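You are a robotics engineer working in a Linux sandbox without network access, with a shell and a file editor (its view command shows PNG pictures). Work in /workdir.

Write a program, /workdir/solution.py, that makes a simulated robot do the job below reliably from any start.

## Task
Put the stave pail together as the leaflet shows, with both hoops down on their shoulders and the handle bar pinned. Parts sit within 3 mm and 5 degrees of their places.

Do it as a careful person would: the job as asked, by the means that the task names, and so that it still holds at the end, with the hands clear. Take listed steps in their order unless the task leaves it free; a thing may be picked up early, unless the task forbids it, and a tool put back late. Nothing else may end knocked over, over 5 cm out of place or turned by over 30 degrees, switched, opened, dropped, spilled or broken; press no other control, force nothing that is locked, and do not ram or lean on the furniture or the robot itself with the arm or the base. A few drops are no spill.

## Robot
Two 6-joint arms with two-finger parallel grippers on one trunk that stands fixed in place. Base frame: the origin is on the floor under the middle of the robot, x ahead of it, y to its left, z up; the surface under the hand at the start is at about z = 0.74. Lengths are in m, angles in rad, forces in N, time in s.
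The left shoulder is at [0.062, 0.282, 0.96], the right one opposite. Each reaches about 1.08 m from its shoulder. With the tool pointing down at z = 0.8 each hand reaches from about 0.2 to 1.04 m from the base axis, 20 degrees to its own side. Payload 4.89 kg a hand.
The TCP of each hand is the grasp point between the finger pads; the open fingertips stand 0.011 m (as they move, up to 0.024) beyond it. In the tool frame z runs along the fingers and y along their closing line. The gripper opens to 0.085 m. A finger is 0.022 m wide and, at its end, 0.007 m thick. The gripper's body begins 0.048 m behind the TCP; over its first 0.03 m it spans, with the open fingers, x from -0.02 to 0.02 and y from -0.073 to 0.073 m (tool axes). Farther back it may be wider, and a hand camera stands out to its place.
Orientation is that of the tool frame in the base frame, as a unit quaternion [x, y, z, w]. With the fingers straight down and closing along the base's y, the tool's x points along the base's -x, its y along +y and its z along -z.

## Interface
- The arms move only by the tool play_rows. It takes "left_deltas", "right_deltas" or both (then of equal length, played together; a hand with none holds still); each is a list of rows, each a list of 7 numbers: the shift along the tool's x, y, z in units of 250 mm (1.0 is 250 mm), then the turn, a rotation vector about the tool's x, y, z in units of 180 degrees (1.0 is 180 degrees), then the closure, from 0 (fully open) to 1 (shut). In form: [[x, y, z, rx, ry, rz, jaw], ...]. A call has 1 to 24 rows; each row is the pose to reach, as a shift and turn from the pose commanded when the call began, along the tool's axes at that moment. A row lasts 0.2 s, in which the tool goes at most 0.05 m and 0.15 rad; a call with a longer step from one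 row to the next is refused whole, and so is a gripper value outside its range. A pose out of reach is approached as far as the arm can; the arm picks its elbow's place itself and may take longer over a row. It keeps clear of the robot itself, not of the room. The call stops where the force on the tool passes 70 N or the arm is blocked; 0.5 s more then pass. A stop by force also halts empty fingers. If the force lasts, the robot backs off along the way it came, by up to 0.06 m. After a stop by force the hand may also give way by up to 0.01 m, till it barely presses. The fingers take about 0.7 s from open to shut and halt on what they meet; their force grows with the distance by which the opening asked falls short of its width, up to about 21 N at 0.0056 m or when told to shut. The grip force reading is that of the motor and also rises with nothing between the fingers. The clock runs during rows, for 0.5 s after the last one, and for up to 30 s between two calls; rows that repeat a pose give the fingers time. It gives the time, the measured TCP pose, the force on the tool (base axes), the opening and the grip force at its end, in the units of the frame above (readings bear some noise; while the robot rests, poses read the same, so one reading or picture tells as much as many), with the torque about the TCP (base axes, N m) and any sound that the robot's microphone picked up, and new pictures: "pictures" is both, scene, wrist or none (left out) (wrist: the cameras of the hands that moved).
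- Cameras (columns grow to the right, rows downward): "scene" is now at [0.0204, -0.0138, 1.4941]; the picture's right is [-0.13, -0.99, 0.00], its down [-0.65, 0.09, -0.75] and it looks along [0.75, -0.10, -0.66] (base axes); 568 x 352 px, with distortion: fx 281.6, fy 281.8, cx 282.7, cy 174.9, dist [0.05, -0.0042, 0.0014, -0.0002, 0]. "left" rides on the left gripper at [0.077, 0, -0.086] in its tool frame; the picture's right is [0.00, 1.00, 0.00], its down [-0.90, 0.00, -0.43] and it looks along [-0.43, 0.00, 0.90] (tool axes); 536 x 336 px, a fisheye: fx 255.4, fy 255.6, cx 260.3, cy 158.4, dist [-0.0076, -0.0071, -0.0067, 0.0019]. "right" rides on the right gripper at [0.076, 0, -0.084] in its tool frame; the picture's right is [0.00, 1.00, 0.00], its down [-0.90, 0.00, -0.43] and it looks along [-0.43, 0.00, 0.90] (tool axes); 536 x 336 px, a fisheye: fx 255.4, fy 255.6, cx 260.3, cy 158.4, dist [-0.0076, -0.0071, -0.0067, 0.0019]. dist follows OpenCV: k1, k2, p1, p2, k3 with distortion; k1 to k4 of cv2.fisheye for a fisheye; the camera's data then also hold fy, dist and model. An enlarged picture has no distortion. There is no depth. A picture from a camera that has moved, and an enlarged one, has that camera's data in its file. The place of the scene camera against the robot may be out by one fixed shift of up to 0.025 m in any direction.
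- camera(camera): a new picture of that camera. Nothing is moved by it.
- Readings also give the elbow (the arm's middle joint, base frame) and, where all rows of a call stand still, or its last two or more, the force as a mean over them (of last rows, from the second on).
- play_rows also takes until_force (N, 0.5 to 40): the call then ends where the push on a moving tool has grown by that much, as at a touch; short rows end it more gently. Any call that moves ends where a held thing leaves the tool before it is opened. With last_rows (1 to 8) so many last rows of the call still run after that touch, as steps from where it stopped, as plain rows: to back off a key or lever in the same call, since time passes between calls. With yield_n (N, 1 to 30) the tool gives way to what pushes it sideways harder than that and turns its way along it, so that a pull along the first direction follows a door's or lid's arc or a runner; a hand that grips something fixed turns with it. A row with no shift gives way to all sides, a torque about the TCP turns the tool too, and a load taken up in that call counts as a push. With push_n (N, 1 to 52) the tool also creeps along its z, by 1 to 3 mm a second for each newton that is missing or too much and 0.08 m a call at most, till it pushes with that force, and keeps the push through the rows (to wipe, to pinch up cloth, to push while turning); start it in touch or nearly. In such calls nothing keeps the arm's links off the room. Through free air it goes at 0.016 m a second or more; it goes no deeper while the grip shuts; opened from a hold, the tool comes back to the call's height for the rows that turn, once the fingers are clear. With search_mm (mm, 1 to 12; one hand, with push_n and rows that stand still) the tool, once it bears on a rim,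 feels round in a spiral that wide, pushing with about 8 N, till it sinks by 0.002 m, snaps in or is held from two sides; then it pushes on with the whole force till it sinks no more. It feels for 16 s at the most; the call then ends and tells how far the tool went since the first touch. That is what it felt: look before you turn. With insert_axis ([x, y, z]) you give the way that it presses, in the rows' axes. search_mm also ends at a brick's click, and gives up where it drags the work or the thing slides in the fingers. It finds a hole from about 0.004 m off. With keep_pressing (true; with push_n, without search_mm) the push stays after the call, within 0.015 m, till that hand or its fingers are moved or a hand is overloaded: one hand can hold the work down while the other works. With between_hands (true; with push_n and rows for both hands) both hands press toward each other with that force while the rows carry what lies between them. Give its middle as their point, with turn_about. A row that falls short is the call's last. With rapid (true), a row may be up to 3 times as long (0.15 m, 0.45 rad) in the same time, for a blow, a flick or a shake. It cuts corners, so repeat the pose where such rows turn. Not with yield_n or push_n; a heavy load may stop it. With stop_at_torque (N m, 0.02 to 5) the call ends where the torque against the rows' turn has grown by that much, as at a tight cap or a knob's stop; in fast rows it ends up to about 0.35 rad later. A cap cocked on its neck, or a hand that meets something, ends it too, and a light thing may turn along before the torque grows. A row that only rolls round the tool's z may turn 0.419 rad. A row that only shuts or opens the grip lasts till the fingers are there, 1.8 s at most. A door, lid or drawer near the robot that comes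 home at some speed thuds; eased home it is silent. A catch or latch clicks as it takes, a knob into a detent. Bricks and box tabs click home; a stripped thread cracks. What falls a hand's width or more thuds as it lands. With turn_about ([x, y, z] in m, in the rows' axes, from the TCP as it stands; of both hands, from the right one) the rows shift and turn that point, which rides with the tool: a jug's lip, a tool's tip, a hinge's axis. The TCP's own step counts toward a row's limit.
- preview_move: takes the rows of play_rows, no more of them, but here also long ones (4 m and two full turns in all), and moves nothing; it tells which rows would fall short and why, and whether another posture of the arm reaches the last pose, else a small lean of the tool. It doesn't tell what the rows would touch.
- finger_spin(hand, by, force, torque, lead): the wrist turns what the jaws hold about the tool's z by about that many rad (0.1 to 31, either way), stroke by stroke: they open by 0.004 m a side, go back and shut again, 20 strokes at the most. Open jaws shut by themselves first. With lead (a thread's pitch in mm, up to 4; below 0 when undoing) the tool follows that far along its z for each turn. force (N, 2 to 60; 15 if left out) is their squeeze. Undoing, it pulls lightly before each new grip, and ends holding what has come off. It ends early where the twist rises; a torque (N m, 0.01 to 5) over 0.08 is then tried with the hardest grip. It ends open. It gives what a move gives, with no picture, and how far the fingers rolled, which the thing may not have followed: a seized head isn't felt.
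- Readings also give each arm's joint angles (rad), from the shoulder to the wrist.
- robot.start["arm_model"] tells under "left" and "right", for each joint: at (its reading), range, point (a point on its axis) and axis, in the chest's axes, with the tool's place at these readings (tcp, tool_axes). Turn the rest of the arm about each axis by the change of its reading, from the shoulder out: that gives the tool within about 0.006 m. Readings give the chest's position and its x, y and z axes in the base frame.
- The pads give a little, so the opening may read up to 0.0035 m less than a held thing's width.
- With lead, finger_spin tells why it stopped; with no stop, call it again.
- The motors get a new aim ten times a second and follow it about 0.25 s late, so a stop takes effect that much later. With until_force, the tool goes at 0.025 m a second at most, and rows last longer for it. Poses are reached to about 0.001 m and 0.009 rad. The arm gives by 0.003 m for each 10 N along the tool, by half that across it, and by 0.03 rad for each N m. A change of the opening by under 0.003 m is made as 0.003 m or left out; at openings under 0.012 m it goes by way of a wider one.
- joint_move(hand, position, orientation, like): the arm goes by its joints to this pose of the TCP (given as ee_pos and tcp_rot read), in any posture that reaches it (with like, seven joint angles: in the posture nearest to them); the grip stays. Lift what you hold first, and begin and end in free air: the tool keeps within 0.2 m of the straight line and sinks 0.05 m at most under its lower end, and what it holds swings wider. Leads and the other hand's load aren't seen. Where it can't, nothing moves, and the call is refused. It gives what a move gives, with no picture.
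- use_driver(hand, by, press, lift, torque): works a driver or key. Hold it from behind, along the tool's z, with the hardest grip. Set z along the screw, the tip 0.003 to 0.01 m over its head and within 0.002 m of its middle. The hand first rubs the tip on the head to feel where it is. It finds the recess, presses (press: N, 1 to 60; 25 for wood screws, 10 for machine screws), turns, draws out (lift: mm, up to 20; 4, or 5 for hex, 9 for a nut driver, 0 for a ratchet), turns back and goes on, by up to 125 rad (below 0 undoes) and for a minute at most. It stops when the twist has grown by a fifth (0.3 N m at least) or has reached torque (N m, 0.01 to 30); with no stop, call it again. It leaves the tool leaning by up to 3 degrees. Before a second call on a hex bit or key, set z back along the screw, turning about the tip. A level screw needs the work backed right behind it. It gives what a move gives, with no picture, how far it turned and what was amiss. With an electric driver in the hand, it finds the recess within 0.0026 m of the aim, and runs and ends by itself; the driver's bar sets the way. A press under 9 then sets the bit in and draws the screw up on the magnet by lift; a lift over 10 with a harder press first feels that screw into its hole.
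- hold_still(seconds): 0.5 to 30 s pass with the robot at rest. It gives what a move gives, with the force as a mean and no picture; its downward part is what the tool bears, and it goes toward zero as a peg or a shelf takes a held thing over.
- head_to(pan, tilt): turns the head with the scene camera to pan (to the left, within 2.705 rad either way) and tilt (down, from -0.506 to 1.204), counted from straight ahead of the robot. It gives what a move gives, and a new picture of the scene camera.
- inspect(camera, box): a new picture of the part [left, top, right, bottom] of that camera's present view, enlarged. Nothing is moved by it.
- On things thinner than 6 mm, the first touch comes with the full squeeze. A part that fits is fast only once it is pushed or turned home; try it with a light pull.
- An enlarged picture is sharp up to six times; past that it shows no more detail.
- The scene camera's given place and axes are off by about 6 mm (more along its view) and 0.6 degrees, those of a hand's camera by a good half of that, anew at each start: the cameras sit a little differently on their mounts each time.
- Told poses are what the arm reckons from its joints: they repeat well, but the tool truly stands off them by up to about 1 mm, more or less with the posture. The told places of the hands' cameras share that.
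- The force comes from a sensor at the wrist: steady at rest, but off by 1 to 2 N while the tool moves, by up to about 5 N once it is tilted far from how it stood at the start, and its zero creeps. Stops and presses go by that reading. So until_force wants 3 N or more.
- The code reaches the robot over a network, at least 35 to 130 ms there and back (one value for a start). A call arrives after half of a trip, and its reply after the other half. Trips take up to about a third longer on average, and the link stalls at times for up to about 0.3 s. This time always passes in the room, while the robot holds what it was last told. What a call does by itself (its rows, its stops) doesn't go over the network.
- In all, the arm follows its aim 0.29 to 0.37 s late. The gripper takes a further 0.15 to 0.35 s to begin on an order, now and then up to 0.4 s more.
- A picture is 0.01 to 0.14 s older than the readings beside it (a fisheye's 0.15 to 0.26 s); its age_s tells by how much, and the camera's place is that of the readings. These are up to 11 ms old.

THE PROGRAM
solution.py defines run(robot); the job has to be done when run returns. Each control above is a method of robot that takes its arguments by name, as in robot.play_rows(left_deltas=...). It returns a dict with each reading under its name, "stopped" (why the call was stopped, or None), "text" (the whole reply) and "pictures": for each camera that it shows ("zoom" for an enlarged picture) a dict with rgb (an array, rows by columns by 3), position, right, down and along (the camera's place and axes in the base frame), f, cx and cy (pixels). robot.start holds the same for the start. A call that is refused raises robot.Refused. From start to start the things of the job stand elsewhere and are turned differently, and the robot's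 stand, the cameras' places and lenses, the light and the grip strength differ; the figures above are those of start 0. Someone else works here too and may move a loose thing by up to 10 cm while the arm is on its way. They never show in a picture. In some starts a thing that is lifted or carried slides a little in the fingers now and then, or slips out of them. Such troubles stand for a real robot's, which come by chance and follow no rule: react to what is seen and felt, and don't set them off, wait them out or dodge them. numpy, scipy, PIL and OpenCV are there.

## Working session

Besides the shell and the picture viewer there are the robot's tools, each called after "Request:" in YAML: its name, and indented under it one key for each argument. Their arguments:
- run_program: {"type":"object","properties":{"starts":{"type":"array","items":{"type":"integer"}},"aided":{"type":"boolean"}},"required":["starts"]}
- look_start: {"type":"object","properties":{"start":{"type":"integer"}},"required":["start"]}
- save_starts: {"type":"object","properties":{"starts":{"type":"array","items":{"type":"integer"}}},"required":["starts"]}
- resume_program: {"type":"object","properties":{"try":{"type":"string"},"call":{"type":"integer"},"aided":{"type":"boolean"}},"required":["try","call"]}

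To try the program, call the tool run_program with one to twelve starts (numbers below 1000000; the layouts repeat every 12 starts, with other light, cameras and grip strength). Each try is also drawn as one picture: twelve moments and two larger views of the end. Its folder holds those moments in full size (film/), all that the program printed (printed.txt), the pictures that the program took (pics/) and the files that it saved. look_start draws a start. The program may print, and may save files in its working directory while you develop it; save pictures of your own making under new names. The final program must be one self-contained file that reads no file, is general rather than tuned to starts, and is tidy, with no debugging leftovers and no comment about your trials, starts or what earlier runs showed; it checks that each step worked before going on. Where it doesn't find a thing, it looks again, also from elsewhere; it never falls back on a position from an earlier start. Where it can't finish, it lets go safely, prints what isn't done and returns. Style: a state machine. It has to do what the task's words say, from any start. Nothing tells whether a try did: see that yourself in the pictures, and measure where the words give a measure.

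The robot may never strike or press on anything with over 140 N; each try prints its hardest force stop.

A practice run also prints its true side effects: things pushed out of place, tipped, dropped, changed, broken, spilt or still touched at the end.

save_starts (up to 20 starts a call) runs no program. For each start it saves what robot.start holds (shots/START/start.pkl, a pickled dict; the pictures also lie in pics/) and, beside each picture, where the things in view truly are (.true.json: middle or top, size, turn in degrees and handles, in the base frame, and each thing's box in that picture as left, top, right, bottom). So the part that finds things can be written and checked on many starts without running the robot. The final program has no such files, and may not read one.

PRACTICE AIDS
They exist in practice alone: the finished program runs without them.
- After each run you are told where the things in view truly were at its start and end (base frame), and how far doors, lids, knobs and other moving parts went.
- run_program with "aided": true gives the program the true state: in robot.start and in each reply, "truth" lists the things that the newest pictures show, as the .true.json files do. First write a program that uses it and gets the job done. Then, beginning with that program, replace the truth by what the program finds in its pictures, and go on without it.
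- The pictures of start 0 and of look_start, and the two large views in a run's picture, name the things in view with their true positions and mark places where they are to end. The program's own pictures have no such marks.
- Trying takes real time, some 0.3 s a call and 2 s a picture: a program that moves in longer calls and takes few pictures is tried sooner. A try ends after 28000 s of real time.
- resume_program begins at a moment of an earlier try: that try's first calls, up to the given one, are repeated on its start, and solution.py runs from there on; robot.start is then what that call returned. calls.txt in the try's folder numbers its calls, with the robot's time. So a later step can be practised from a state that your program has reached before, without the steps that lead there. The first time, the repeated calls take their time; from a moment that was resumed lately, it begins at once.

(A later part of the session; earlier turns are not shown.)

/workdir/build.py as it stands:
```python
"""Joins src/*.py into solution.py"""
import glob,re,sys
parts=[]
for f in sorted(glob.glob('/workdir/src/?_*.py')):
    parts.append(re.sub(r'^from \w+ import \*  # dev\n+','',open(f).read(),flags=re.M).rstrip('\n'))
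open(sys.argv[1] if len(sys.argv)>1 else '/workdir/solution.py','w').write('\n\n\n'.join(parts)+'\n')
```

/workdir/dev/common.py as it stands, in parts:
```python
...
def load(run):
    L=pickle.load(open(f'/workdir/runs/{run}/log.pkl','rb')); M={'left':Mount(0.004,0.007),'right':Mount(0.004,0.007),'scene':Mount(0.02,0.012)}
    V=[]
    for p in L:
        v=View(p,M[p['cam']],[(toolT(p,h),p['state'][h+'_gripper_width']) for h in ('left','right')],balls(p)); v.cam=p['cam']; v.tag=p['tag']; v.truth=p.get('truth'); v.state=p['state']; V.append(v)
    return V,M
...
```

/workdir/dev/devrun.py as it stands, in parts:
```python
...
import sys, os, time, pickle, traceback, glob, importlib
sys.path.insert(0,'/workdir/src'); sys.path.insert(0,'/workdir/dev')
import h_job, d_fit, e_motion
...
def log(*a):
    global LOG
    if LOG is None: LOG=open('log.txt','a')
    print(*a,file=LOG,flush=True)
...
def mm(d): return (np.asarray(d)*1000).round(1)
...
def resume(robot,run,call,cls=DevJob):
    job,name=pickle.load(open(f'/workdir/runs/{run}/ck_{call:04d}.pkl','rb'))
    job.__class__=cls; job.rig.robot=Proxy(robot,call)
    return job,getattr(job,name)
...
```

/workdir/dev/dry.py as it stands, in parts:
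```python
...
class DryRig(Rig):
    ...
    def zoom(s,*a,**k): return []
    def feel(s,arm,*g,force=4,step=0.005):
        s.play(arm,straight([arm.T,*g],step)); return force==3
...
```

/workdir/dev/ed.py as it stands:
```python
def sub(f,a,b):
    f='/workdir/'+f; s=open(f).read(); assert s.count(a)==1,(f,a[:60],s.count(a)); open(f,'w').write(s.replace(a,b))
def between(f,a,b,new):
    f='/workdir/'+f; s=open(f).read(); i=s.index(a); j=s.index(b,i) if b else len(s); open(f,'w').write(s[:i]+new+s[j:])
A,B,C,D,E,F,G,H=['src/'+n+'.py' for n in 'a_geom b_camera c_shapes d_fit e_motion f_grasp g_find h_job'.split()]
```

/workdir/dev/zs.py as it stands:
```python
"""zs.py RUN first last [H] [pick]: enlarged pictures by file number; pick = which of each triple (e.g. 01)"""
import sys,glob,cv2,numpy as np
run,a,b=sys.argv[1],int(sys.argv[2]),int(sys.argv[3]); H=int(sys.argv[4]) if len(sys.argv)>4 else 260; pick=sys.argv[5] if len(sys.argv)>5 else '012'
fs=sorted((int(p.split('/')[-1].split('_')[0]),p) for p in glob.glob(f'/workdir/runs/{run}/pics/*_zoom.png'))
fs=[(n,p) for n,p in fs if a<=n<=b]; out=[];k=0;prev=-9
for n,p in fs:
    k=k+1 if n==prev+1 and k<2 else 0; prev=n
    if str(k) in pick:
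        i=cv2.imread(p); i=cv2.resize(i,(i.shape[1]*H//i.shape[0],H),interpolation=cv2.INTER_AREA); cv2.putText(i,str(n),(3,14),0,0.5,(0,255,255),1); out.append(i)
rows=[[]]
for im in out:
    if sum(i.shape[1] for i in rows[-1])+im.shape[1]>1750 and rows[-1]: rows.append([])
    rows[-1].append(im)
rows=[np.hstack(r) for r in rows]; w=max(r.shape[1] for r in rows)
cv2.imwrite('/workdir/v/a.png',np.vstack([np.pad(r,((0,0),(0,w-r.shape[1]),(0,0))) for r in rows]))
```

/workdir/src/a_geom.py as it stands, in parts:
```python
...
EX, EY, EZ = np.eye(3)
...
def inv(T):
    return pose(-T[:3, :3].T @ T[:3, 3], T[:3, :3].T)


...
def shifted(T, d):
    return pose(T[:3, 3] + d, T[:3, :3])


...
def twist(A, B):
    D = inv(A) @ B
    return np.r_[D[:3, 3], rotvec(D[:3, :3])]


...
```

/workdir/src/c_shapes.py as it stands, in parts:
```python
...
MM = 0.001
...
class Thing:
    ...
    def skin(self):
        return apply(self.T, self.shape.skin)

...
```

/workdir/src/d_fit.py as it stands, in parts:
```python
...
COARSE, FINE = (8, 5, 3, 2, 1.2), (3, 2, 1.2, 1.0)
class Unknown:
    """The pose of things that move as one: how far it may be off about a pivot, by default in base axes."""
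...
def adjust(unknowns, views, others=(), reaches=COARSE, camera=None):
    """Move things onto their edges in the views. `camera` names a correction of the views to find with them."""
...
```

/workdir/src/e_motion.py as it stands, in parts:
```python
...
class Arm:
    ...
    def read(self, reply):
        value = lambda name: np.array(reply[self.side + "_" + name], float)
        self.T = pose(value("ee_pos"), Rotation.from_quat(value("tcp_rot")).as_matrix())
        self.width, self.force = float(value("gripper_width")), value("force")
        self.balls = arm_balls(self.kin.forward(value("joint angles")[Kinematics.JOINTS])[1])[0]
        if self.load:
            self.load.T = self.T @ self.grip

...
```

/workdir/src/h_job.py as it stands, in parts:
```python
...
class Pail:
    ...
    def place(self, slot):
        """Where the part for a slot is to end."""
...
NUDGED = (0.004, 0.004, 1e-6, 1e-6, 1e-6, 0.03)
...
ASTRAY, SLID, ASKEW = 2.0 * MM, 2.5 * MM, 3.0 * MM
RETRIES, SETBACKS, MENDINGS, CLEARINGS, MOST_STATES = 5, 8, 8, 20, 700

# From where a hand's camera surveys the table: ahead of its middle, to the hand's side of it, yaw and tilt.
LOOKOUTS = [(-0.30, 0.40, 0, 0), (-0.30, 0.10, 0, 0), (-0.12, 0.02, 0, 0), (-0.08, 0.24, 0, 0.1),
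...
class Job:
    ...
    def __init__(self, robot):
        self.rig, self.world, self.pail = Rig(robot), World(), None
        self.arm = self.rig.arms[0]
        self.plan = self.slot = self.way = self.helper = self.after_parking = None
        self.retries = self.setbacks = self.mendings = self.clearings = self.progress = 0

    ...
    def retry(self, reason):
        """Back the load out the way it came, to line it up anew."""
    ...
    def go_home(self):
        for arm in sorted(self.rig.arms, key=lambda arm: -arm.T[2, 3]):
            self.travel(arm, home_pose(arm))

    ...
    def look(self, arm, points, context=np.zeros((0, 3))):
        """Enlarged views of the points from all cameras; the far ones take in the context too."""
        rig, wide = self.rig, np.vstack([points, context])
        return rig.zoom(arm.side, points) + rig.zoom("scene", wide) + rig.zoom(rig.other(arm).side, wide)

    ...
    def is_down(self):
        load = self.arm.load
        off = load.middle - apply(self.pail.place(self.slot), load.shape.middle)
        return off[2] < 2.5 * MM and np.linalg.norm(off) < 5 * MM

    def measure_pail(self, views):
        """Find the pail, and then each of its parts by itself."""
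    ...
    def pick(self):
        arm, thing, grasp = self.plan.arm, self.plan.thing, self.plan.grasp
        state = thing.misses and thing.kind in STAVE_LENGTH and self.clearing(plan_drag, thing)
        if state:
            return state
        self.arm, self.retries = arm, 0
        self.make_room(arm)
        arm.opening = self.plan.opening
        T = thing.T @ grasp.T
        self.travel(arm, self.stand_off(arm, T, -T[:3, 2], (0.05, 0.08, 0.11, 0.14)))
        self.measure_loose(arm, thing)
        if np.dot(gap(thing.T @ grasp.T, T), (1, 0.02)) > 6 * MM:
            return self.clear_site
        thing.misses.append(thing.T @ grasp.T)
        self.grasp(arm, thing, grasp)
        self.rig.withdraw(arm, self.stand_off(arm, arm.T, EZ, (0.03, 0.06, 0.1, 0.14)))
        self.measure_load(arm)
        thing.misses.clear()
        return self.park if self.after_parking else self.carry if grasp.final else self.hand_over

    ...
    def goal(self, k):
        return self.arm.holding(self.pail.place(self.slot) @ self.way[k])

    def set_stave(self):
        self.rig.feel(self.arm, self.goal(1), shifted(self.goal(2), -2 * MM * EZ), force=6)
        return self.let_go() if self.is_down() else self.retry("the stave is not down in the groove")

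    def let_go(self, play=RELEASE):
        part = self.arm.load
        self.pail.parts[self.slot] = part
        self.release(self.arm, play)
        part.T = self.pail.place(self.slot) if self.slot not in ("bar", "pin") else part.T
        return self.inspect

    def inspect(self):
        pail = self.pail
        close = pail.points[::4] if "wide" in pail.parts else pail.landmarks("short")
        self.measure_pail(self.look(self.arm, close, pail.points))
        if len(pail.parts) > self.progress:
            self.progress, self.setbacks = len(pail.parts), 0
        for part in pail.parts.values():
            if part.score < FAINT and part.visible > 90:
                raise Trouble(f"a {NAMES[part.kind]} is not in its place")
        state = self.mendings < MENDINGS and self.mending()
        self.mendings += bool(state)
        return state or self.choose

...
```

Request:
run_program:
  starts: [87]
  aided: true

```text
start 87: the program ran to its end; ended at 389 s after 256 calls; force stops 0; side effects: none; picture: runs/052_start87/film.png
truly, at the start (base frame, m): pail bottom middle [0.76, 0.07, 0.754], turned -90.0 degrees; short stave middle [0.918, -0.286, 0.8], turned -170.0 degrees; short stave middle [0.94, 0.016, 0.8], turned 110.0 degrees; short stave middle [0.685, -0.059, 0.8], turned 45.0 degrees; long stave middle [0.963, -0.162, 0.746], turned -153.0 degrees; short stave middle [0.763, -0.06, 0.8], turned -18.0 degrees; short stave middle [0.718, 0.222, 0.8], turned 169.0 degrees; short stave middle [0.855, 0.201, 0.8], turned -127.0 degrees; short stave middle [0.651, 0.28, 0.8], turned 66.0 degrees; short stave middle [0.804, 0.503, 0.747], turned 178.0 degrees; long stave middle [0.795, 0.121, 0.776], turned 86.0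 degrees; short stave middle [0.571, 0.025, 0.8], turned 158.0 degrees; short stave middle [0.92, 0.17, 0.8], turned -84.0 degrees; wide hoop middle [0.644, 0.425, 0.752], turned -92.0 degrees; narrow hoop middle [0.655, -0.21, 0.747], turned -99.0 degrees; handle bar middle [0.638, 0.133, 0.747], turned 87.0 degrees
truly, at the end (base frame, m): pail bottom middle [0.76, 0.07, 0.754], turned -90.0 degrees; short stave middle [0.918, -0.286, 0.8], turned -170.0 degrees; short stave middle [0.94, 0.016, 0.8], turned 110.0 degrees; short stave middle [0.796, 0.007, 0.814], turned 30.0 degrees; long stave middle [0.761, 0.143, 0.843], turned -179.0 degrees; short stave middle [0.639, 0.415, 0.8], turned -5.0 degrees; short stave middle [0.823, 0.034, 0.814], turned 60.0 degrees; short stave middle [0.855, 0.201, 0.8], turned -127.0 degrees; short stave middle [0.651, 0.28, 0.8], turned 66.0 degrees; short stave middle [0.804, 0.503, 0.747], turned 178.0 degrees; long stave middle [0.76, -0.002, 0.843], turned 0.0 degrees; short stave middle [0.796, 0.132, 0.814], turned 150.0 degrees; short stave middle [0.92, 0.17, 0.8], turned -84.0 degrees; wide hoop middle [0.644, 0.425, 0.752], turned -92.0 degrees; narrow hoop middle [0.655, -0.21, 0.747], turned -99.0 degrees; handle bar middle [0.638, 0.133, 0.747], turned 87.0 degrees
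```

```bash
cd /workdir && python build.py; tail -32 runs/052_start87/log.txt | cut -c1-250; cat src/d_fit.py | sed -n 95,268p
```

```text
[204] t=306 cpu=40 set_stave slot 11
   down True [ 0.1 -0.8  0.1 -2.4  1.2 -0. ]
[207] t=313 cpu=40 inspect 
   adj 210 3 views bottom [-0.1  0.6 -0.  -0.   0.   2.8] s=0.81 v=494
   adj 210 3 views long [ 0.  -0.1  0.1 -0.1 -0.7  1.1] s=0.82 v=285 | long [-0.   0.1 -0.1  0.1  1.1  3.3] s=0.77 v=268 | short [ 0.1 -0.  -0.1 -1.5 -0.5  0.8] s=0.77 v=109
   stray {6: 0.5, 0: 0.9, 11: 0.7} min score (0.77, 109, '11') {}
[210] t=313 cpu=41 choose 
[210] t=313 cpu=44 pick right short [ 0.685 -0.059  0.8  ] final=True cost=0.5 along=[ 0.  0. -1.] closing=[-0. -1. -0.] z=117 open=30 park=False
   adj 216 3 views short [-0.9  0.7  0.  -0.  -0.   9.2] s=0.84 v=243
   closed 219 10.4 [-0.1 -0.1 -0.3]
   adj 223 3 views short [ -0.1   0.    0.5   2.2   0.2 -12.6] s=0.89 v=216
[223] t=337 cpu=45 carry 
   adj 228 3 views bottom [-1.7 -0.6  0.   0.  -0.  10.1] s=0.55 v=436
   adj 228 3 views short [-0.9 -0.6  1.   0.7  0.3 -9.4] s=0.85 v=186 | bottom [-0.4  1.1 -0.   0.   0.  -7.6] s=0.68 v=441
[229] t=349 cpu=46 set_stave slot 7
   stop 230 stopped in row 15 (right hand): touch; the commanded pose now lies on the row's line, as f r [-0.5 -0.6  0.6] [0.8018 0.0128 0.8717]
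   down True [-0.5  0.7  0.7  1.4  3.1  7.5]
[232] t=357 cpu=46 inspect 
   adj 235 3 views bottom [ 1.  -0.4 -0.  -0.   0.  -0.8] s=0.75 v=526
   adj 235 3 views long [ 0.1  0.1  0.1  0.2  1.1 -0.9] s=0.65 v=292 | long [ 0.1  0.   0.   0.9 -2.2  3.1] s=0.69 v=279 | short [ 0.1 -0.2 -0.1  0.3 -0.4  3.6] s=0.75 v=124
   stray {6: 0.3, 0: 0.5, 11: 0.9, 7: 0.3} min score (0.65, 292, '6') {}
[235] t=357 cpu=46 choose 
[235] t=357 cpu=47 pick left short [0.718 0.222 0.8  ] final=True cost=1.1 along=[ 0.  0. -1.] closing=[0. 1. 0.] z=117 open=30 park=False
   adj 240 3 views short [ 0.9 -0.3 -0.   0.   0.   8.1] s=0.84 v=272
   closed 243 10.4 [ 0.5  0.2 -0.1]
   adj 247 3 views short [ 0.5  0.   0.1  2.  -6.2  4.2] s=0.82 v=203
[247] t=372 cpu=47 carry 
   adj 252 3 views bottom [ 0.6 -1.  -0.   0.  -0.   2. ] s=0.63 v=490
   adj 252 3 views short [-0.1  0.2 -0.7  1.9 -0.3 -4.2] s=0.82 v=149 | bottom [ 0.3  0.3 -0.   0.   0.  -1. ] s=0.75 v=490
[253] t=381 cpu=48 set_stave slot 8
   down True [-0.3  0.2  0.6 -1.2  0.5  2.8]
END 388.6
        near = miss < np.array([t.shape.radius + grow for t in things]) ** 2
        for k in np.nonzero(near.any(0))[0]:
            rows = np.nonzero(near[:, k] & ~hidden)[0]
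            back = inv(things[k].T)
            hidden[rows] = things[k].shape.hides(apply(back, eye), apply(back, pts[rows]), grow)
    return hidden


class Outline:
    """The edge samples of a thing that one view can see."""

    def __init__(self, thing, view, others):
        self.thing, self.view = thing, view
        eye = view.pose[:3, 3]
        local = apply(inv(thing.T), eye)
        e = thing.shape.edges
        sight = unit(local - e[:, :3])
        a, b = (e[:, 6:9] * sight).sum(1), (e[:, 9:12] * sight).sum(1)
        rim = a * b < 0
        keep = rim | ((e[:, 12] > 0) & (np.maximum(a, b) > 0.2))
        keep &= np.abs((e[:, 3:6] * sight).sum(1)) < 0.97
        e, rim, sight = e[keep], rim[keep], sight[keep]
        world = apply(thing.T, e[:, :3])
        px = view.project(world)
        rows = np.nonzero(view.inside(px, 4) & ((world - eye) @ view.pose[:3, 2] > 0.03))[0]
        if len(rows):
            rows = rows[sample(unmasked(view), px[rows]) > 250]
            rows = rows[~thing.shape.hides(local, e[rows, :3] + 2 * MM * sight[rows], -0.3 * MM)]
            rows = rows[~hidden_by(others, eye, world[rows] + 1.5 * MM * unit(eye - world[rows]))]
        self.edges, self.rim = e[rows], rim[rows]
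        self.weight = np.where(self.rim, 1.0, self.edges[:, 12])
        self.scale = np.linalg.norm(thing.middle - eye) / view.focal[0]

    def __len__(self):
        return len(self.edges)

    def locate(self):
        """Pixels, outward normals and the normal shift in pixels per metre in the camera's axes."""
        to_camera = inv(self.view.pose) @ self.thing.T
        R = to_camera[:3, :3]
        c = apply(to_camera, self.edges[:, :3])
        px = self.view.pixels(c[:, None] + 1e-4 * np.vstack([np.zeros(3), np.eye(3)]))
        slope = (px[:, 1:] - px[:, :1]) * 1e4
        along = unit(np.einsum("nk,nkj->nj", self.edges[:, 3:6] @ R.T, slope))
        normal = along[:, ::-1] * [1, -1]
        rate = np.einsum("nkj,nj->nk", slope, normal)
        sign = np.where((rate * ((self.edges[:, 6:9] + self.edges[:, 9:12]) @ R.T)).sum(1) < 0, -1.0, 1.0)[:, None]
        return c, px[:, 0], normal * sign, rate * sign

    def search(self, reach):
        """Look along each sample's normal for the picture's edge: offset in pixels and how clear it is."""
        c, px, normal, rate = self.locate()
        n = int(np.clip(math.ceil(reach / self.scale), 2, 30))
        line = px[:, None] + np.arange(-n - 2, n + 3)[None, :, None] * normal[:, None]
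        side = normal[:, None, ::-1] * [1.0, -1.0]
        image = contrast(self.view)
        profile = (sample(image, line + side) + sample(image, line - side)).astype(np.float32) / 16
        strength = np.linalg.norm(profile[:, 2:] - profile[:, :-2], axis=2) / 4
        free = sample(unmasked(self.view), line) > 250
        strength *= free[:, 2:] & free[:, :-2]
        mid, before, after = strength[:, 1:-1], strength[:, :-2], strength[:, 2:]
        steps = np.arange(-n, n + 1)
        own = sample(colours(self.view), line[:, 2:-2] - 2.5 * normal[:, None]) / 255
        plausible = np.where(self.rim[:, None], 1 - 0.85 * own[..., TABLE], 1.0)
        merit = np.sqrt(mid) * plausible * ((mid >= before) & (mid > after)) * np.exp(-0.6 * (steps / n) ** 2)
        best = merit.argmax(1)
        rows = np.arange(len(px))
        m, lo, hi = mid[rows, best], before[rows, best], after[rows, best]
        offset = steps[best] + np.clip(0.5 * (lo - hi) / np.minimum(lo - 2 * m + hi, -1e-6), -0.5, 0.5)
        clear = ramp(m, 1.0, 5.0) * plausible[rows, best] * (merit[rows, best] > 0)
        return c, rate, offset, clear

    def equations(self, reach, pivot):
        """Weighted rows for the thing's twist about the pivot and for the camera's twist."""
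        c, rate, offset, clear = self.search(reach)
        seen = inv(self.view.pose) @ pivot
        local = rate @ seen[:3, :3]
        J = np.hstack([local, np.cross(apply(inv(seen), c), local), -rate, -np.cross(c, rate)])
        noise = math.hypot(0.7, 0.25 * MM / self.scale)
        return J, offset, 0.25 * clear * self.weight / noise ** 2, max(reach / self.scale / 2.5, 0.8)

    def support(self, slack=1.0):
        """Per sample, from 0 to 1: whether the picture has an edge where the model has it."""
        tolerance = max(0.9, 0.6 * MM / self.scale)
        _, _, offset, clear = self.search(2.5 * tolerance * self.scale)
        return clear * np.exp(-0.5 * (offset / tolerance / slack) ** 2)


def outlines(thing, views, others=()):
    others = [o for o in others if o is not thing]
    corners = apply(thing.T, thing.shape.sparse[::8])
    found = [Outline(thing, view, others) for view in views if view.inside(view.project(corners)).any()]
    return [o for o in found if len(o) >= 4]


def judge(thing, seen):
    """Share of the visible edges that the pictures bear out."""
    thing.visible = sum(o.weight.sum() for o in seen)
    thing.score = sum(o.support() @ o.weight for o in seen) / (thing.visible + 10)
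    return thing.score


def borne_out(things):
    """The score of things that were judged together, as a whole."""
    return sum(t.score * t.visible for t in things) / (sum(t.visible for t in things) + 1)


def likeness(thing, views, others):
    """A stricter score, for telling similar poses apart; faint inner edges add to it."""
    seen = outlines(thing, views, others)
    return sum((o.support(0.55) - 0.15 * ~o.rim).sum() for o in seen) / (sum(o.rim.sum() for o in seen) + 10)


FREE = (0.02, 0.02, 0.02, 0.3, 0.3, 0.3)
UPRIGHT = (0.02, 0.02, 0.006, 1e-6, 1e-6, 0.3)
FLAT = (0.02, 0.02, 1e-6, 1e-6, 1e-6, 0.3)
FIXED = (1e-6,) * 6
COARSE, FINE = (8, 5, 3, 2, 1.2), (3, 2, 1.2, 1.0)


class Unknown:
    """The pose of things that move as one: how far it may be off about a pivot, by default in base axes."""

    def __init__(self, things, spread=FREE, pivot=None):
        self.things, self.spread = things, spread
        self.start = self.pivot = pose(things[0].middle) if pivot is None else pivot

    def move(self, d):
        motion = nudged(self.pivot, d) @ inv(self.pivot)
        self.pivot = motion @ self.pivot
        for thing in self.things:
            thing.T = motion @ thing.T


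def adjust(unknowns, views, others=(), reaches=COARSE, camera=None):
    """Move things onto their edges in the views. `camera` names a correction of the views to find with them."""
    owner = {thing: i for i, unknown in enumerate(unknowns) for thing in unknown.things}
    solids = list(owner) + [o for o in others if o not in owner]
    fixes = list(dict.fromkeys(getattr(v, camera) for v in views)) if camera else []
    prior = 1 / np.concatenate([item.spread for item in unknowns + fixes] + [(1e-9,) * 6]) ** 2
    seen = {}
    for k, reach in enumerate(reaches):
        if k % 2 == 0:
            seen = {thing: outlines(thing, views, solids) for thing in owner}
        blocks = []
        for thing, i in owner.items():
            for o in seen[thing]:
                j = len(unknowns) + (fixes.index(getattr(o.view, camera)) if camera else 0)
                blocks.append((np.r_[6 * i:6 * i + 6, 6 * j:6 * j + 6],) + o.equations(reach * MM, unknowns[i].pivot))
        pull = [twist(u.pivot, u.start) for u in unknowns] + [twist(f.T, np.eye(4)) for f in fixes]
        d = robust_step(blocks, prior, np.concatenate(pull + [np.zeros(6)])).reshape(-1, 6)
        for unknown, step in zip(unknowns, d):
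            unknown.move(step)
        for fix, step in zip(fixes, d[len(unknowns):]):
            fix.T = nudged(fix.T, step)
    return [judge(thing, seen[thing]) for thing in owner]


def robust_step(blocks, prior, pull):
    """One least-squares step in which outlying edges fade out."""
    d = np.zeros(len(prior))
    for _ in range(4):
        H, g = np.diag(prior), prior * pull
        for columns, J, offset, weight, band in blocks:
            weighted = J.T * (weight / (1 + ((offset - J @ d[columns]) / band) ** 2) ** 2)
            H[np.ix_(columns, columns)] += weighted @ J
            g[columns] += weighted @ offset
        d = np.linalg.solve(H, g)
    return d


def fit(thing, views, others=(), reaches=COARSE, spread=FREE, pivot=None):
    return adjust([Unknown([thing], spread, pivot)], views, others, reaches)[0]
```

```bash
cd /workdir && cat > dev/t40.py <<'E'
import sys
sys.path.insert(0,'/workdir/dev')
from devrun import *
import copy as cp
rows=[]
for run in sys.argv[1:]:
    d=f'/workdir/runs/{run}'
    cks=sorted(glob.glob(d+'/ck_*.pkl')); names={}
    L=open(d+'/log.txt').read().split('\n')
    for i,l in enumerate(L):
        if l.startswith('[') and ' set_stave slot' in l:
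            n=int(l[1:l.index(']')]); slot=int(l.split()[-1])
            prev=[x for x in L[:i] if x.startswith('[')][-1]; c=int(prev[1:prev.index(']')])
            adj=[int(x.split()[1]) for x in L[i-3:i] if x.startswith('   adj')][-1]
            try: raw=open(f'{d}/adj_{adj:04d}.pkl','rb').read(); job,_=pickle.load(open(f'{d}/ck_{c:04d}.pkl','rb'))
            except FileNotFoundError: continue
            before=job.pail.bottom.T
            res=[]
            for variant in 'AB':
                unk,views,others,a,k=pickle.loads(raw)
                members=unk[1].things; bottom=members[0]
                if len(members)<2: break
                back=before@inv(bottom.T)
                for t in members: t.T=back@t.T
                grp=members if variant=='A' else [bottom]
                adjust([Unknown(grp,NUDGED)],views,others,(6,4,2.5))
                adjust([unk[0],Unknown(grp,NUDGED)],views,others,FINE,'jitter')
                P=job.pail; P.bottom.T=before; T0=P.place(slot); P.bottom.T=bottom.T; T1=P.place(slot); P.bottom.T=before
                res+=list(mm(twist(T0,T1)[:2]))+[round(bottom.score,2),round(bottom.visible)]
            if res: rows.append(res); print(run,n,slot,len(members),job.arm.side[0],*res,flush=True) if max(abs(res[1]),abs(res[5]))>1.25 or abs(res[1]-res[5])>0.8 else 0
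r=np.array(rows); print(len(r),'rms',np.sqrt((r**2).mean(0)).round(2),'max',np.abs(r).max(0))
E
ls runs/*/adj_0*.pkl | cut -d/ -f2 | uniq -c; timeout 550 python dev/t40.py 052_start87 037_start56 037_start60 037_start62
```

```text
      6 011_start10
     36 012_start10
     32 013_start10
     18 014_start10
     10 015_start10
     15 022_start10
     11 024_start10
     18 026_start10
     73 027_start14
     70 027_start17
     83 027_start20
     74 027_start22
      2 028_start20
      1 029_start22
    125 030_start24
    105 030_start25
    101 030_start28
     91 030_start30
     86 032_start37
     80 032_start40
     70 032_start42
     91 032_start43
     83 033_start45
     78 033_start47
     83 033_start48
     18 033_start54
      2 034_start47
      4 035_start47
     76 037_start56
     87 037_start60
     76 037_start62
     65 037_start66
     14 040_start75
      7 042_start75
     23 046_start62
      2 047_start62
     21 048_start62
     19 049_start62
     32 052_start87
052_start87 229 7 4 r 1.4 -1.4 0.68 441 0.8 -1.1 0.66 445
037_start56 187 10 5 l 0.2 -1.5 0.74 490 1.0 -1.3 0.75 485
037_start62 243 10 7 l 0.4 -1.5 0.69 416 0.6 -0.9 0.66 420
37 rms [  0.71   0.73   0.7  409.3    0.85   0.63   0.71 403.85] max [  1.7    1.5    0.81 583.     2.2    1.3    0.82 578.  ]
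```

```bash
cd /workdir && cat > dev/pat.py <<'E'
import sys,os
d='/workdir/runs/'+sys.argv[1]
L=[l.split() for l in open(d+'/calls.txt') if l[0].isdigit()]
s='';out=[]
for l in L:
    c={'play_rows':'p','inspect':'i','camera':'c','head_to':'h'}.get(l[3],'?')
    if int(l[0])%100==1: out.append(s); s=f'{l[0]:>4} {l[1]:>7} '
    s+=c
out.append(s); print('\n'.join(out))
f=sorted((int(x.split('_')[0]),x.split('_')[1][0]) for x in os.listdir(d+'/pics') if x.endswith('png'))
print(' '.join(f'{n}{c}' for (n,c),(m,e) in zip(f[1:],f) if (c=='z' and n!=m+1) or (c=='s' and e!='s')))
E
python dev/pat.py 050_start84; grep -n "def plan_drag" -B2 -A42 src/f_grasp.py
```

```text
   1     1.1 hcppcpcpcpcpcpcpcpcpcpcppcpcpcppcpcpcpcpcpcpcpcpcpcppcpcpcpphciiipppiiipppppppcpcpcpcpcpcpcpcpcpcppc
 101   182.9 pcpcppcpcpcpcpcpcpcpcpcpcppcpcpcpphciiippiiippppiiippppppiippiiippppiiipiiippppiiippiiippppiiipppppp
 201   357.2 pppppcpcpcpcpcpcpcpcpcpcppcpcpcppcpcpcpcpcpcpcpcpcpcppcpcpcpphciiippiiippppiiippiiippppppiiipiiipppp
 301   538.3 iiippiiippppiippiiippppiiippiiippppiiipiiippppiiippiiippppiiippiiippppiiippiippppiippiiippppiiippiii
 401   686.6 ppppiiippiiippppiiippiiippppiiipiiippppiiippiiippppiiippiiippppiiippiiippppiiipiiipiiippppiiippiiipp
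 501   822.1 ppiiippiiippppppiipiiippppiiipppiiippppppppcpcpcpcpcpcpcpcpcpcppcpcpcppcpcpcpcpcpcpcpcpcpcppcpcpcpph
 601  1001.7 ciiipiiippppiiipppiiippppppiiipiiippppiiippiiippppiiipiiippiiipppiiippiiippppiipiiippiiipppiiippiiip
 701  1134.4 pppppiiippiiippppiiippiiippiiipppppiiippppiiipppppiiippiippppiippiiipiiippiiippiiippiiipp
0s 75s 84z 159s 166z 174z 184z 188z 196z 200z 207z 213z 220z 295s 302z 309z 314z 324z 328z 335z 341z 348z 352z 359z 365z 372z 376z 383z 389z 396z 401z 408z 414z 420z 424z 431z 437z 444z 449z 456z 461z 469z 473z 480z 485z 492z 498z 505z 510z 517z 521z 525z 533z 538z 545z 550z 560z 563z 570z 576z 645s 651z 658z 664z 673z 677z 685z 690z 697z 701z 706z 712z 717z 724z 728z 733z 739z 744z 753z 758z 765z 770z 776z 784z 791z 799z 804z 810z 815z 819z 824z 829z 834z
411-
412-
413:def plan_drag(world, arms, thing):
414-    """A press with the shut fingers, and a pull, that bring a lying thing to where it can be lifted."""
415-    space, flat, axis = Space(world, [thing]), laid_flat(world, thing), thing.T[:3, :3] @ thing.shape.axis
416-    if thing.kind not in SLENDER or abs(axis[2]) > 0.4:
417-        return None
418-    near = space.points[space.tree.query_ball_point(thing.middle, 0.22)]
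419-    overlap = lambda shift: (thing.shape.depths(apply(inv(shifted(thing.T, shift)), near)).min(1) < -MM).sum()
420-    bearing, at_first = math.atan2(axis[1], axis[0]), overlap(0 * EZ)
421-
422-    def press(T, along, R):
423-        spot = pose(apply(T, thing.shape.middle + along * thing.shape.axis), R)
424-        skin = apply(T, thing.shape.skin)
425-        under = np.all(np.abs(apply(inv(spot), skin)[:, :2]) < [12 * MM, 8 * MM], 1)
426-        return pose([*spot[:2, 3], skin[under, 2].max(initial=world.table_z) + fingertip(0.0)], R)
427-
428-    @functools.lru_cache(maxsize=None)
429-    def outcome(a, length):
430-        end = shifted(flat, length * heading(a))
431-        free = all(overlap(d * heading(a)) <= at_first + 4 for d in np.arange(0.006, length, 0.006))
432-        free = free and space.load_gap(thing.shape, end) > 6 * MM
433-        return free and plan_lift(world.changed([thing]), arms, [thing.at(end)])
434-
435-    def examine(option):
436-        arm, along, R, a, length = option
437-        T, shift = press(thing.T, along, R), length * heading(a)
438-        poses = [shifted(T, up * EZ) for up in (0.05, 0.02, 0)]
439-        poses += [shifted(press(flat, along, R), t * shift) for t in (0.6, 1)]
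440-        if not outcome(a, length) or not arm.reaches(poses):
441-            return None
442-        if space.arm_gaps(arm.kin, arm.kin.inverse(poses)[0], 0.0).min() < 0.012:
443-            return None
444-        clearance = min(space.hand_gap(T, 0.0, 7 * MM) for T in poses + [shifted(T, t * shift) for t in (0.15, 0.35)])
445-        return Choice(tightness(clearance) + outcome(a, length).cost, action="drag", arm=arm, thing=thing, T=T,
446-                      lowest=min(T[2, 3], poses[-1][2, 3]) - 6 * MM, shift=shift)
447-
448-    futile = [unit(shift) for middle, shift in world.drags if np.linalg.norm(middle - thing.middle) < 8 * MM]
449-    options = []
450-    for arm, along, k in itertools.product(arms, np.array([0, 0.3, -0.3, 0.6, -0.6]) * thing.shape.radius, range(4)):
451-        R = rot((bearing + k * math.pi / 2) * EZ) @ DOWN
452-        posture = strain(arm.joints(pose(thing.middle, R))) + 0.5 * (k % 2)
453-        for a, length in itertools.product(np.arange(12) * math.pi / 6, (0.04, 0.07, 0.11)):
454-            cost = posture + 10 * length + abs(along) * (5 + 60 * abs(math.sin(a)))
455-            cost += sum(4 * max(tried @ heading(bearing + a), 0) ** 4 for tried in futile)
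```

```bash
cd /workdir && python dev/zs.py 050_start84 84 178 380 01; python - <<'E'
import cv2,numpy as np
a=cv2.imread('/workdir/v/a.png'); 
ims=[cv2.resize(cv2.imread(f'/workdir/runs/050_start84/pics/{n}_scene.png')[120:300,140:440],None,fx=2.6,fy=2.6,interpolation=cv2.INTER_CUBIC) for n in ('075','159')]
b=np.hstack(ims); w=max(a.shape[1],b.shape[1])
cv2.imwrite('/workdir/v/a.png',np.vstack([np.pad(x,((0,0),(0,w-x.shape[1]),(0,0))) for x in (a,b)]))
E
```

```text
(no output)
```

View /workdir/v/a.png

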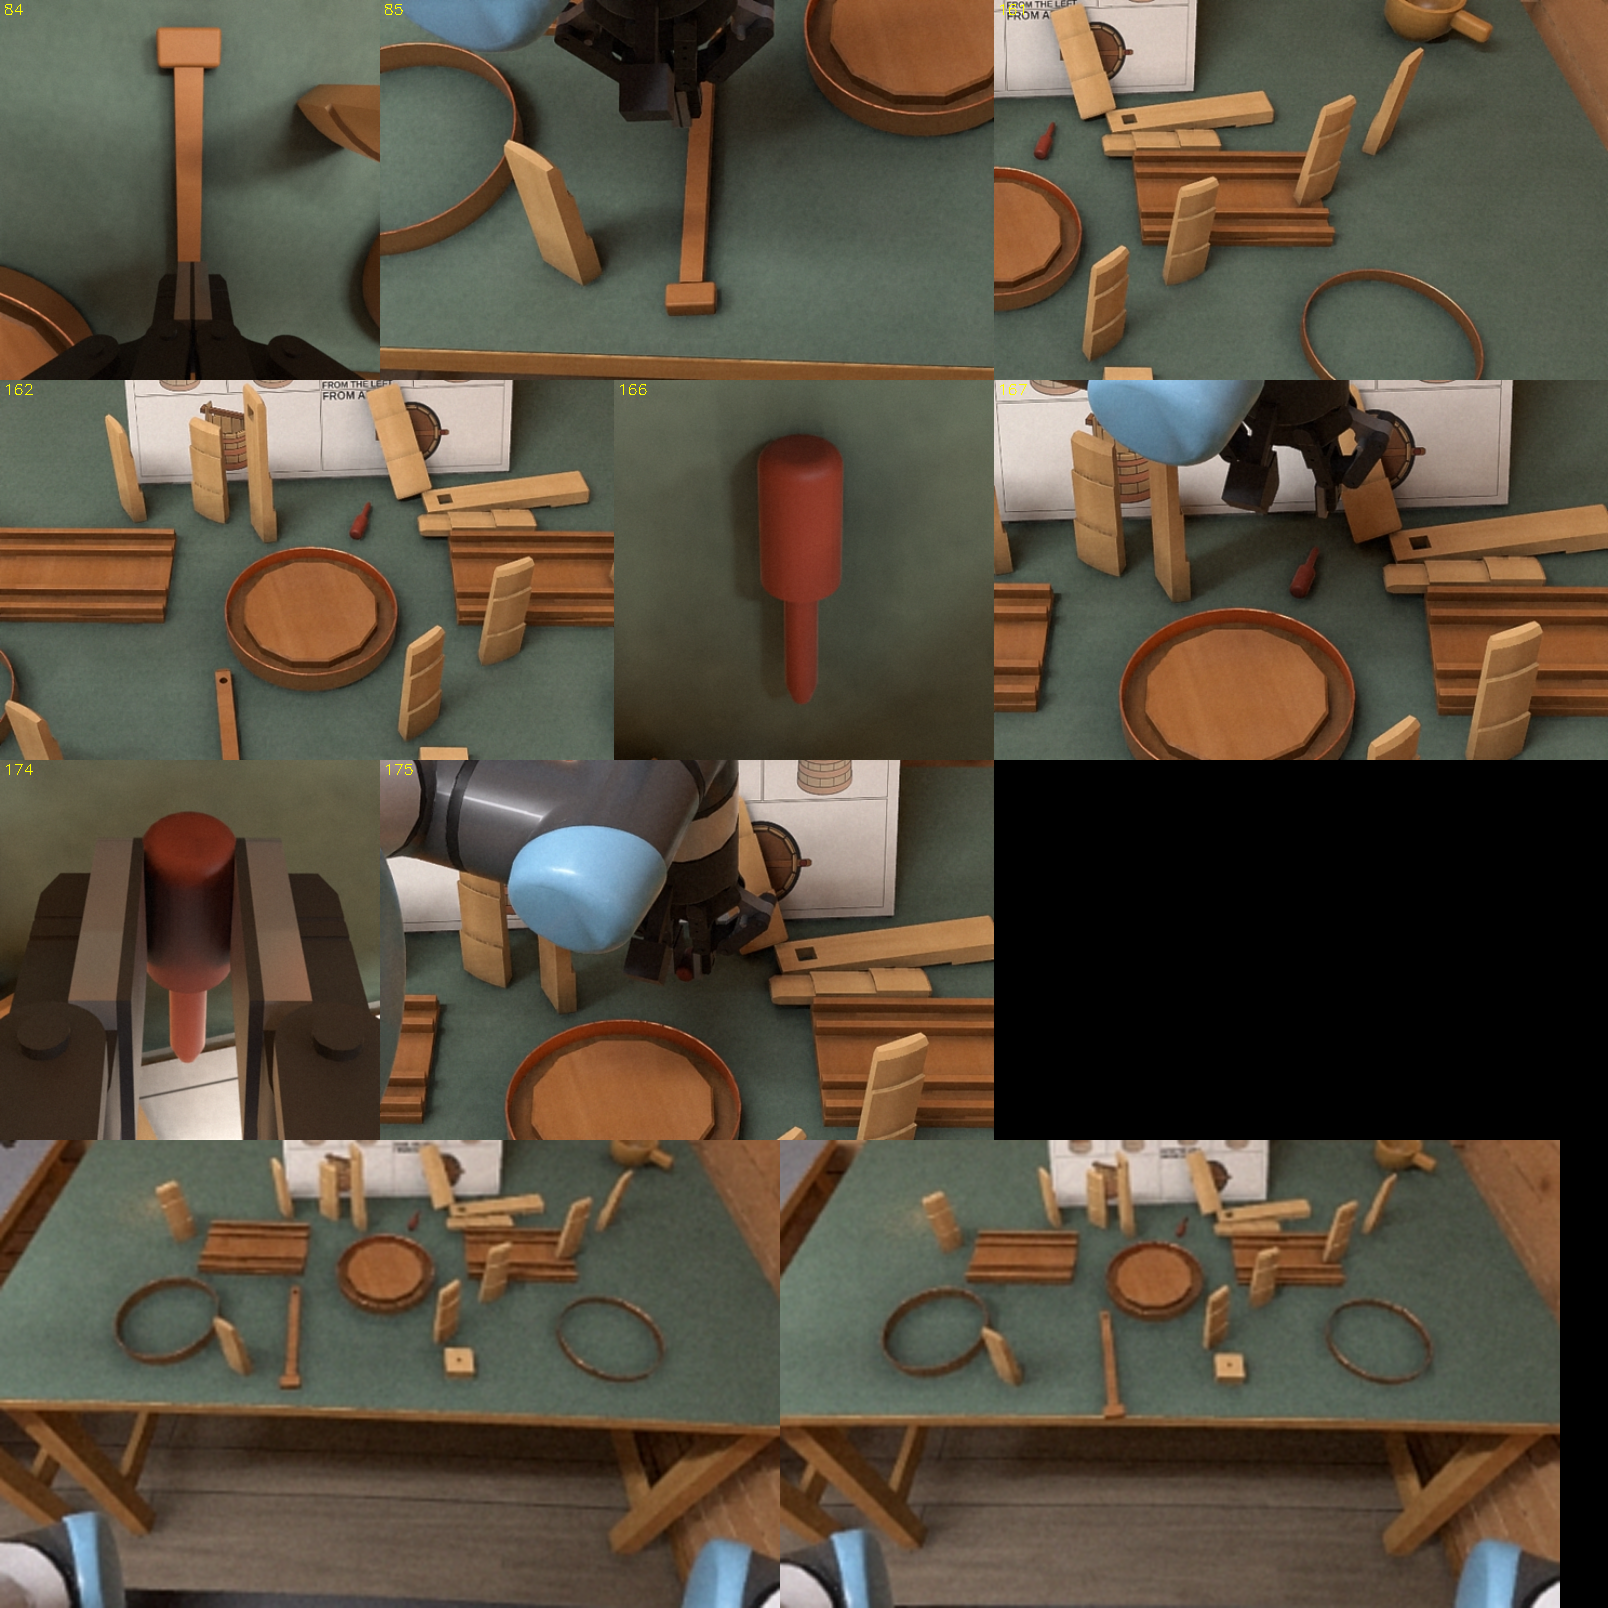

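```bash
cd /workdir && grep -h "^\[" runs/033_start48/log.txt | head -5 | cut -c1-150; grep -h "^\[" runs/037_start60/log.txt | head -5 | cut -c1-150; sed -n 456,524p src/f_grasp.py; cat > /tmp/e.py <<'E'
import sys; sys.path.insert(0,'/workdir/dev')
from ed import *
sub(H,'''        self.rig.feel(self.arm, self.goal(1), shifted(self.goal(2), -2 * MM * EZ), force=6)
        return self.let_go() if self.is_down() else self.retry("the stave is not down in the groove")
''','''        """If the stave's foot catches, the next tries feel for the groove a little farther in and out."""
        aside = PROBES[self.catches] * self.pail.place(self.slot)[:3, 1]
        self.rig.feel(self.arm, shifted(self.goal(1), aside), shifted(self.goal(2), aside - 2 * MM * EZ), force=6)
        if self.is_down():
            return self.let_go()
        self.catches += 1
        return self.retry("the stave is not down in the groove")
''')
sub(H,'''RETRIES, SETBACKS, MENDINGS, CLEARINGS, MOST_STATES = 5, 8, 8, 20, 700
''','''RETRIES, SETBACKS, MENDINGS, CLEARINGS, MOST_STATES = 5, 8, 8, 20, 700
PROBES = np.array([0, 0, -1.3, 1.3, -2.6, 2.6]) * MM
''')
sub(H,"self.retries = self.setbacks = self.mendings","self.retries = self.catches = self.setbacks = self.mendings")
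sub(H,"self.arm, self.retries = arm, 0","self.arm, self.retries, self.catches = arm, 0, 0")
sub(H,'''        self.measure_pail(self.look(self.arm, close, pail.points))
        if len(pail.parts) > self.progress:
''','''        views = self.look(self.arm, close, pail.points)
        if "pin" in pail.parts:
            self.go_home()
            views += self.rig.zoom("scene", pail.points) + self.rig.zoom("scene", pail.parts["pin"].skin[::20])
        self.measure_pail(views)
        if len(pail.parts) > self.progress:
''')
sub(H,'''    def inspect(self):
        pail = self.pail
''','''    def inspect(self):
        """Check all that is fitted so far; the finished pail also with the arms out of the way."""
        pail = self.pail
''')
E
python /tmp/e.py && python build.py
```

```text
[0] t=0 cpu=0 survey 
[65] t=115 cpu=33 clear_site 
[65] t=115 cpu=35 drag left bar [0.533 0.163 0.748] shift=[16.9 36.2  0. ] cost=0.4
[75] t=134 cpu=35 survey 
[140] t=247 cpu=64 clear_site 
[0] t=0 cpu=0 survey 
[65] t=117 cpu=35 clear_site 
[65] t=117 cpu=35 pick left pin [ 0.806 -0.033  0.747] final=True cost=0.1 along=[-0.97 -0.   -0.26] closing=[0. 1. 0.] z=47 open=34 park=True
[77] t=133 cpu=36 park 
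[86] t=149 cpu=37 clear_site 
            options.append((cost, (arm, along, R, bearing + a, length)))
    return cheapest(options, examine, patience=60)


def slides_freely(space, thing, shift):
    least = min(space.load_gap(thing.shape, thing.T), 8 * MM)
    return all(space.load_gap(thing.shape, shifted(thing.T, t * shift)) >= least for t in (0.25, 0.5, 0.75, 1))


def plan_draw(world, arms, ring, shift):
    """A pinch on the rim of the bottom or of a hoop, by which it can be drawn along the table."""
    space = Space(world, [ring])
    leading = [g for g in GRASPS[ring.kind] if unit((ring.T @ g.T)[:2, 3] - ring.middle[:2]) @ unit(shift[:2]) > 0.7]
    for hold in plan_holds(world, arms, ring, leading):
        way = [shifted(hold.stance.T, t * shift) for t in (0.25, 0.5, 0.75, 1)]
        if hold.arm.reaches(way) and min(space.hand_gap(T, 0.015) for T in way) > 4 * MM:
            hold.action, hold.opening, hold.shift = "draw", 11 * MM, shift
            return hold
    return None


def first(plans):
    return next(filter(None, plans), None)


def plan_removal(world, arms, crowd, thing):
    """A way to draw a hoop out from under a thing, or else to lift or drag one of the crowd round it."""
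    def draws(hoop):
        space, away = Space(world, [hoop, thing]), math.atan2(*(hoop.middle - thing.middle)[1::-1])
        shifts = [length * heading(away + a) for length in (0.07, 0.05, 0.03) for a in degrees(0, 20, 40)]
        on_table = lambda point: np.all((point[:2] > world.table[0] + 0.05) & (point[:2] < world.table[1] - 0.05))
        return (plan_draw(world, arms, hoop, shift) for shift in shifts
                if on_table(hoop.middle + shift) and slides_freely(space, hoop, shift))

    under = [t for t in crowd if t.kind in HOOPS and cKDTree(t.skin).query(thing.skin)[0].min() < 6 * MM]
    return (first(plan for hoop in under for plan in draws(hoop)) or plan_lift(world, arms, crowd)
            or first(plan_drag(world, arms, t) for t in crowd))


def plan_clearing(world, arms, things, loose):
    """The first step toward getting one of the things into the open: on the thing itself, or on what is in its way."""
    def by(planner, thing):
        beside = cKDTree(thing.skin)
        crowd = [t for t in loose if t is not thing and beside.query(t.skin[::5])[0].min() < 0.08]
        plan = planner(world, arms, thing)
        if plan or not crowd or not planner(world.changed(crowd), arms, thing):
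            return plan
        needed = [t for t in crowd if not planner(world.changed(set(crowd) - {t}), arms, thing)]
        return plan_removal(world, arms, needed, thing) or plan_removal(world, arms, crowd, thing)

    lift = lambda world, arms, thing: plan_lift(world, arms, [thing])
    indirect = (by(planner, thing) for planner in (lift, plan_drag) for thing in things)
    return plan_lift(world, arms, things) or first(indirect)


FARTHEST = 0.845


def plan_site(world, arms, bottom):
    """The shift that brings the bottom to where both hands reach all round it."""
    space = Space(world, world.of_kind(*GRASPS))

    def cost(shift):
        reach = max(np.linalg.norm((bottom.middle + shift - arm.base)[:2]) for arm in arms)
        return 4 * max(reach - FARTHEST, 0) + np.linalg.norm(shift) + 0.03 * shift.any()

    lengths = (0, 0.03, 0.045, 0.06, 0.08, 0.1, 0.125, 0.15)
    shifts = [length * heading(a) for length in lengths for a in np.radians(range(120, 241, 15))]
    return next(shift for shift in sorted(shifts, key=cost) if slides_freely(space, bottom, shift))
```

```bash
cd /workdir && python build.py && awk 'length>120' solution.py | head; wc -l solution.py; cp solution.py dev/built_053.py; diff dev/built_050.py solution.py; python -c "import ast;ast.parse(open('solution.py').read())"; python -m pyflakes solution.py 2>&1 | head
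```

```text
2954 solution.py
2314a2315
> PROBES = np.array([0, 0, -1.3, 1.3, -2.6, 2.6]) * MM
2331c2332
<         self.retries = self.setbacks = self.mendings = self.clearings = self.progress = 0
---
>         self.retries = self.catches = self.setbacks = self.mendings = self.clearings = self.progress = 0
2688c2689
<         self.arm, self.retries = arm, 0
---
>         self.arm, self.retries, self.catches = arm, 0, 0
2775,2776c2776,2782
<         self.rig.feel(self.arm, self.goal(1), shifted(self.goal(2), -2 * MM * EZ), force=6)
<         return self.let_go() if self.is_down() else self.retry("the stave is not down in the groove")
---
>         """If the stave's foot catches, the next tries feel for the groove a little farther in and out."""
>         aside = PROBES[self.catches] * self.pail.place(self.slot)[:3, 1]
>         self.rig.feel(self.arm, shifted(self.goal(1), aside), shifted(self.goal(2), aside - 2 * MM * EZ), force=6)
>         if self.is_down():
>             return self.let_go()
>         self.catches += 1
>         return self.retry("the stave is not down in the groove")
2785a2792
>         """Check all that is fitted so far; the finished pail also with the arms out of the way."""
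2788c2795,2799
<         self.measure_pail(self.look(self.arm, close, pail.points))
---
>         views = self.look(self.arm, close, pail.points)
>         if "pin" in pail.parts:
>             self.go_home()
>             views += self.rig.zoom("scene", pail.points) + self.rig.zoom("scene", pail.parts["pin"].skin[::20])
>         self.measure_pail(views)
python3.13: No module named pyflakes
```

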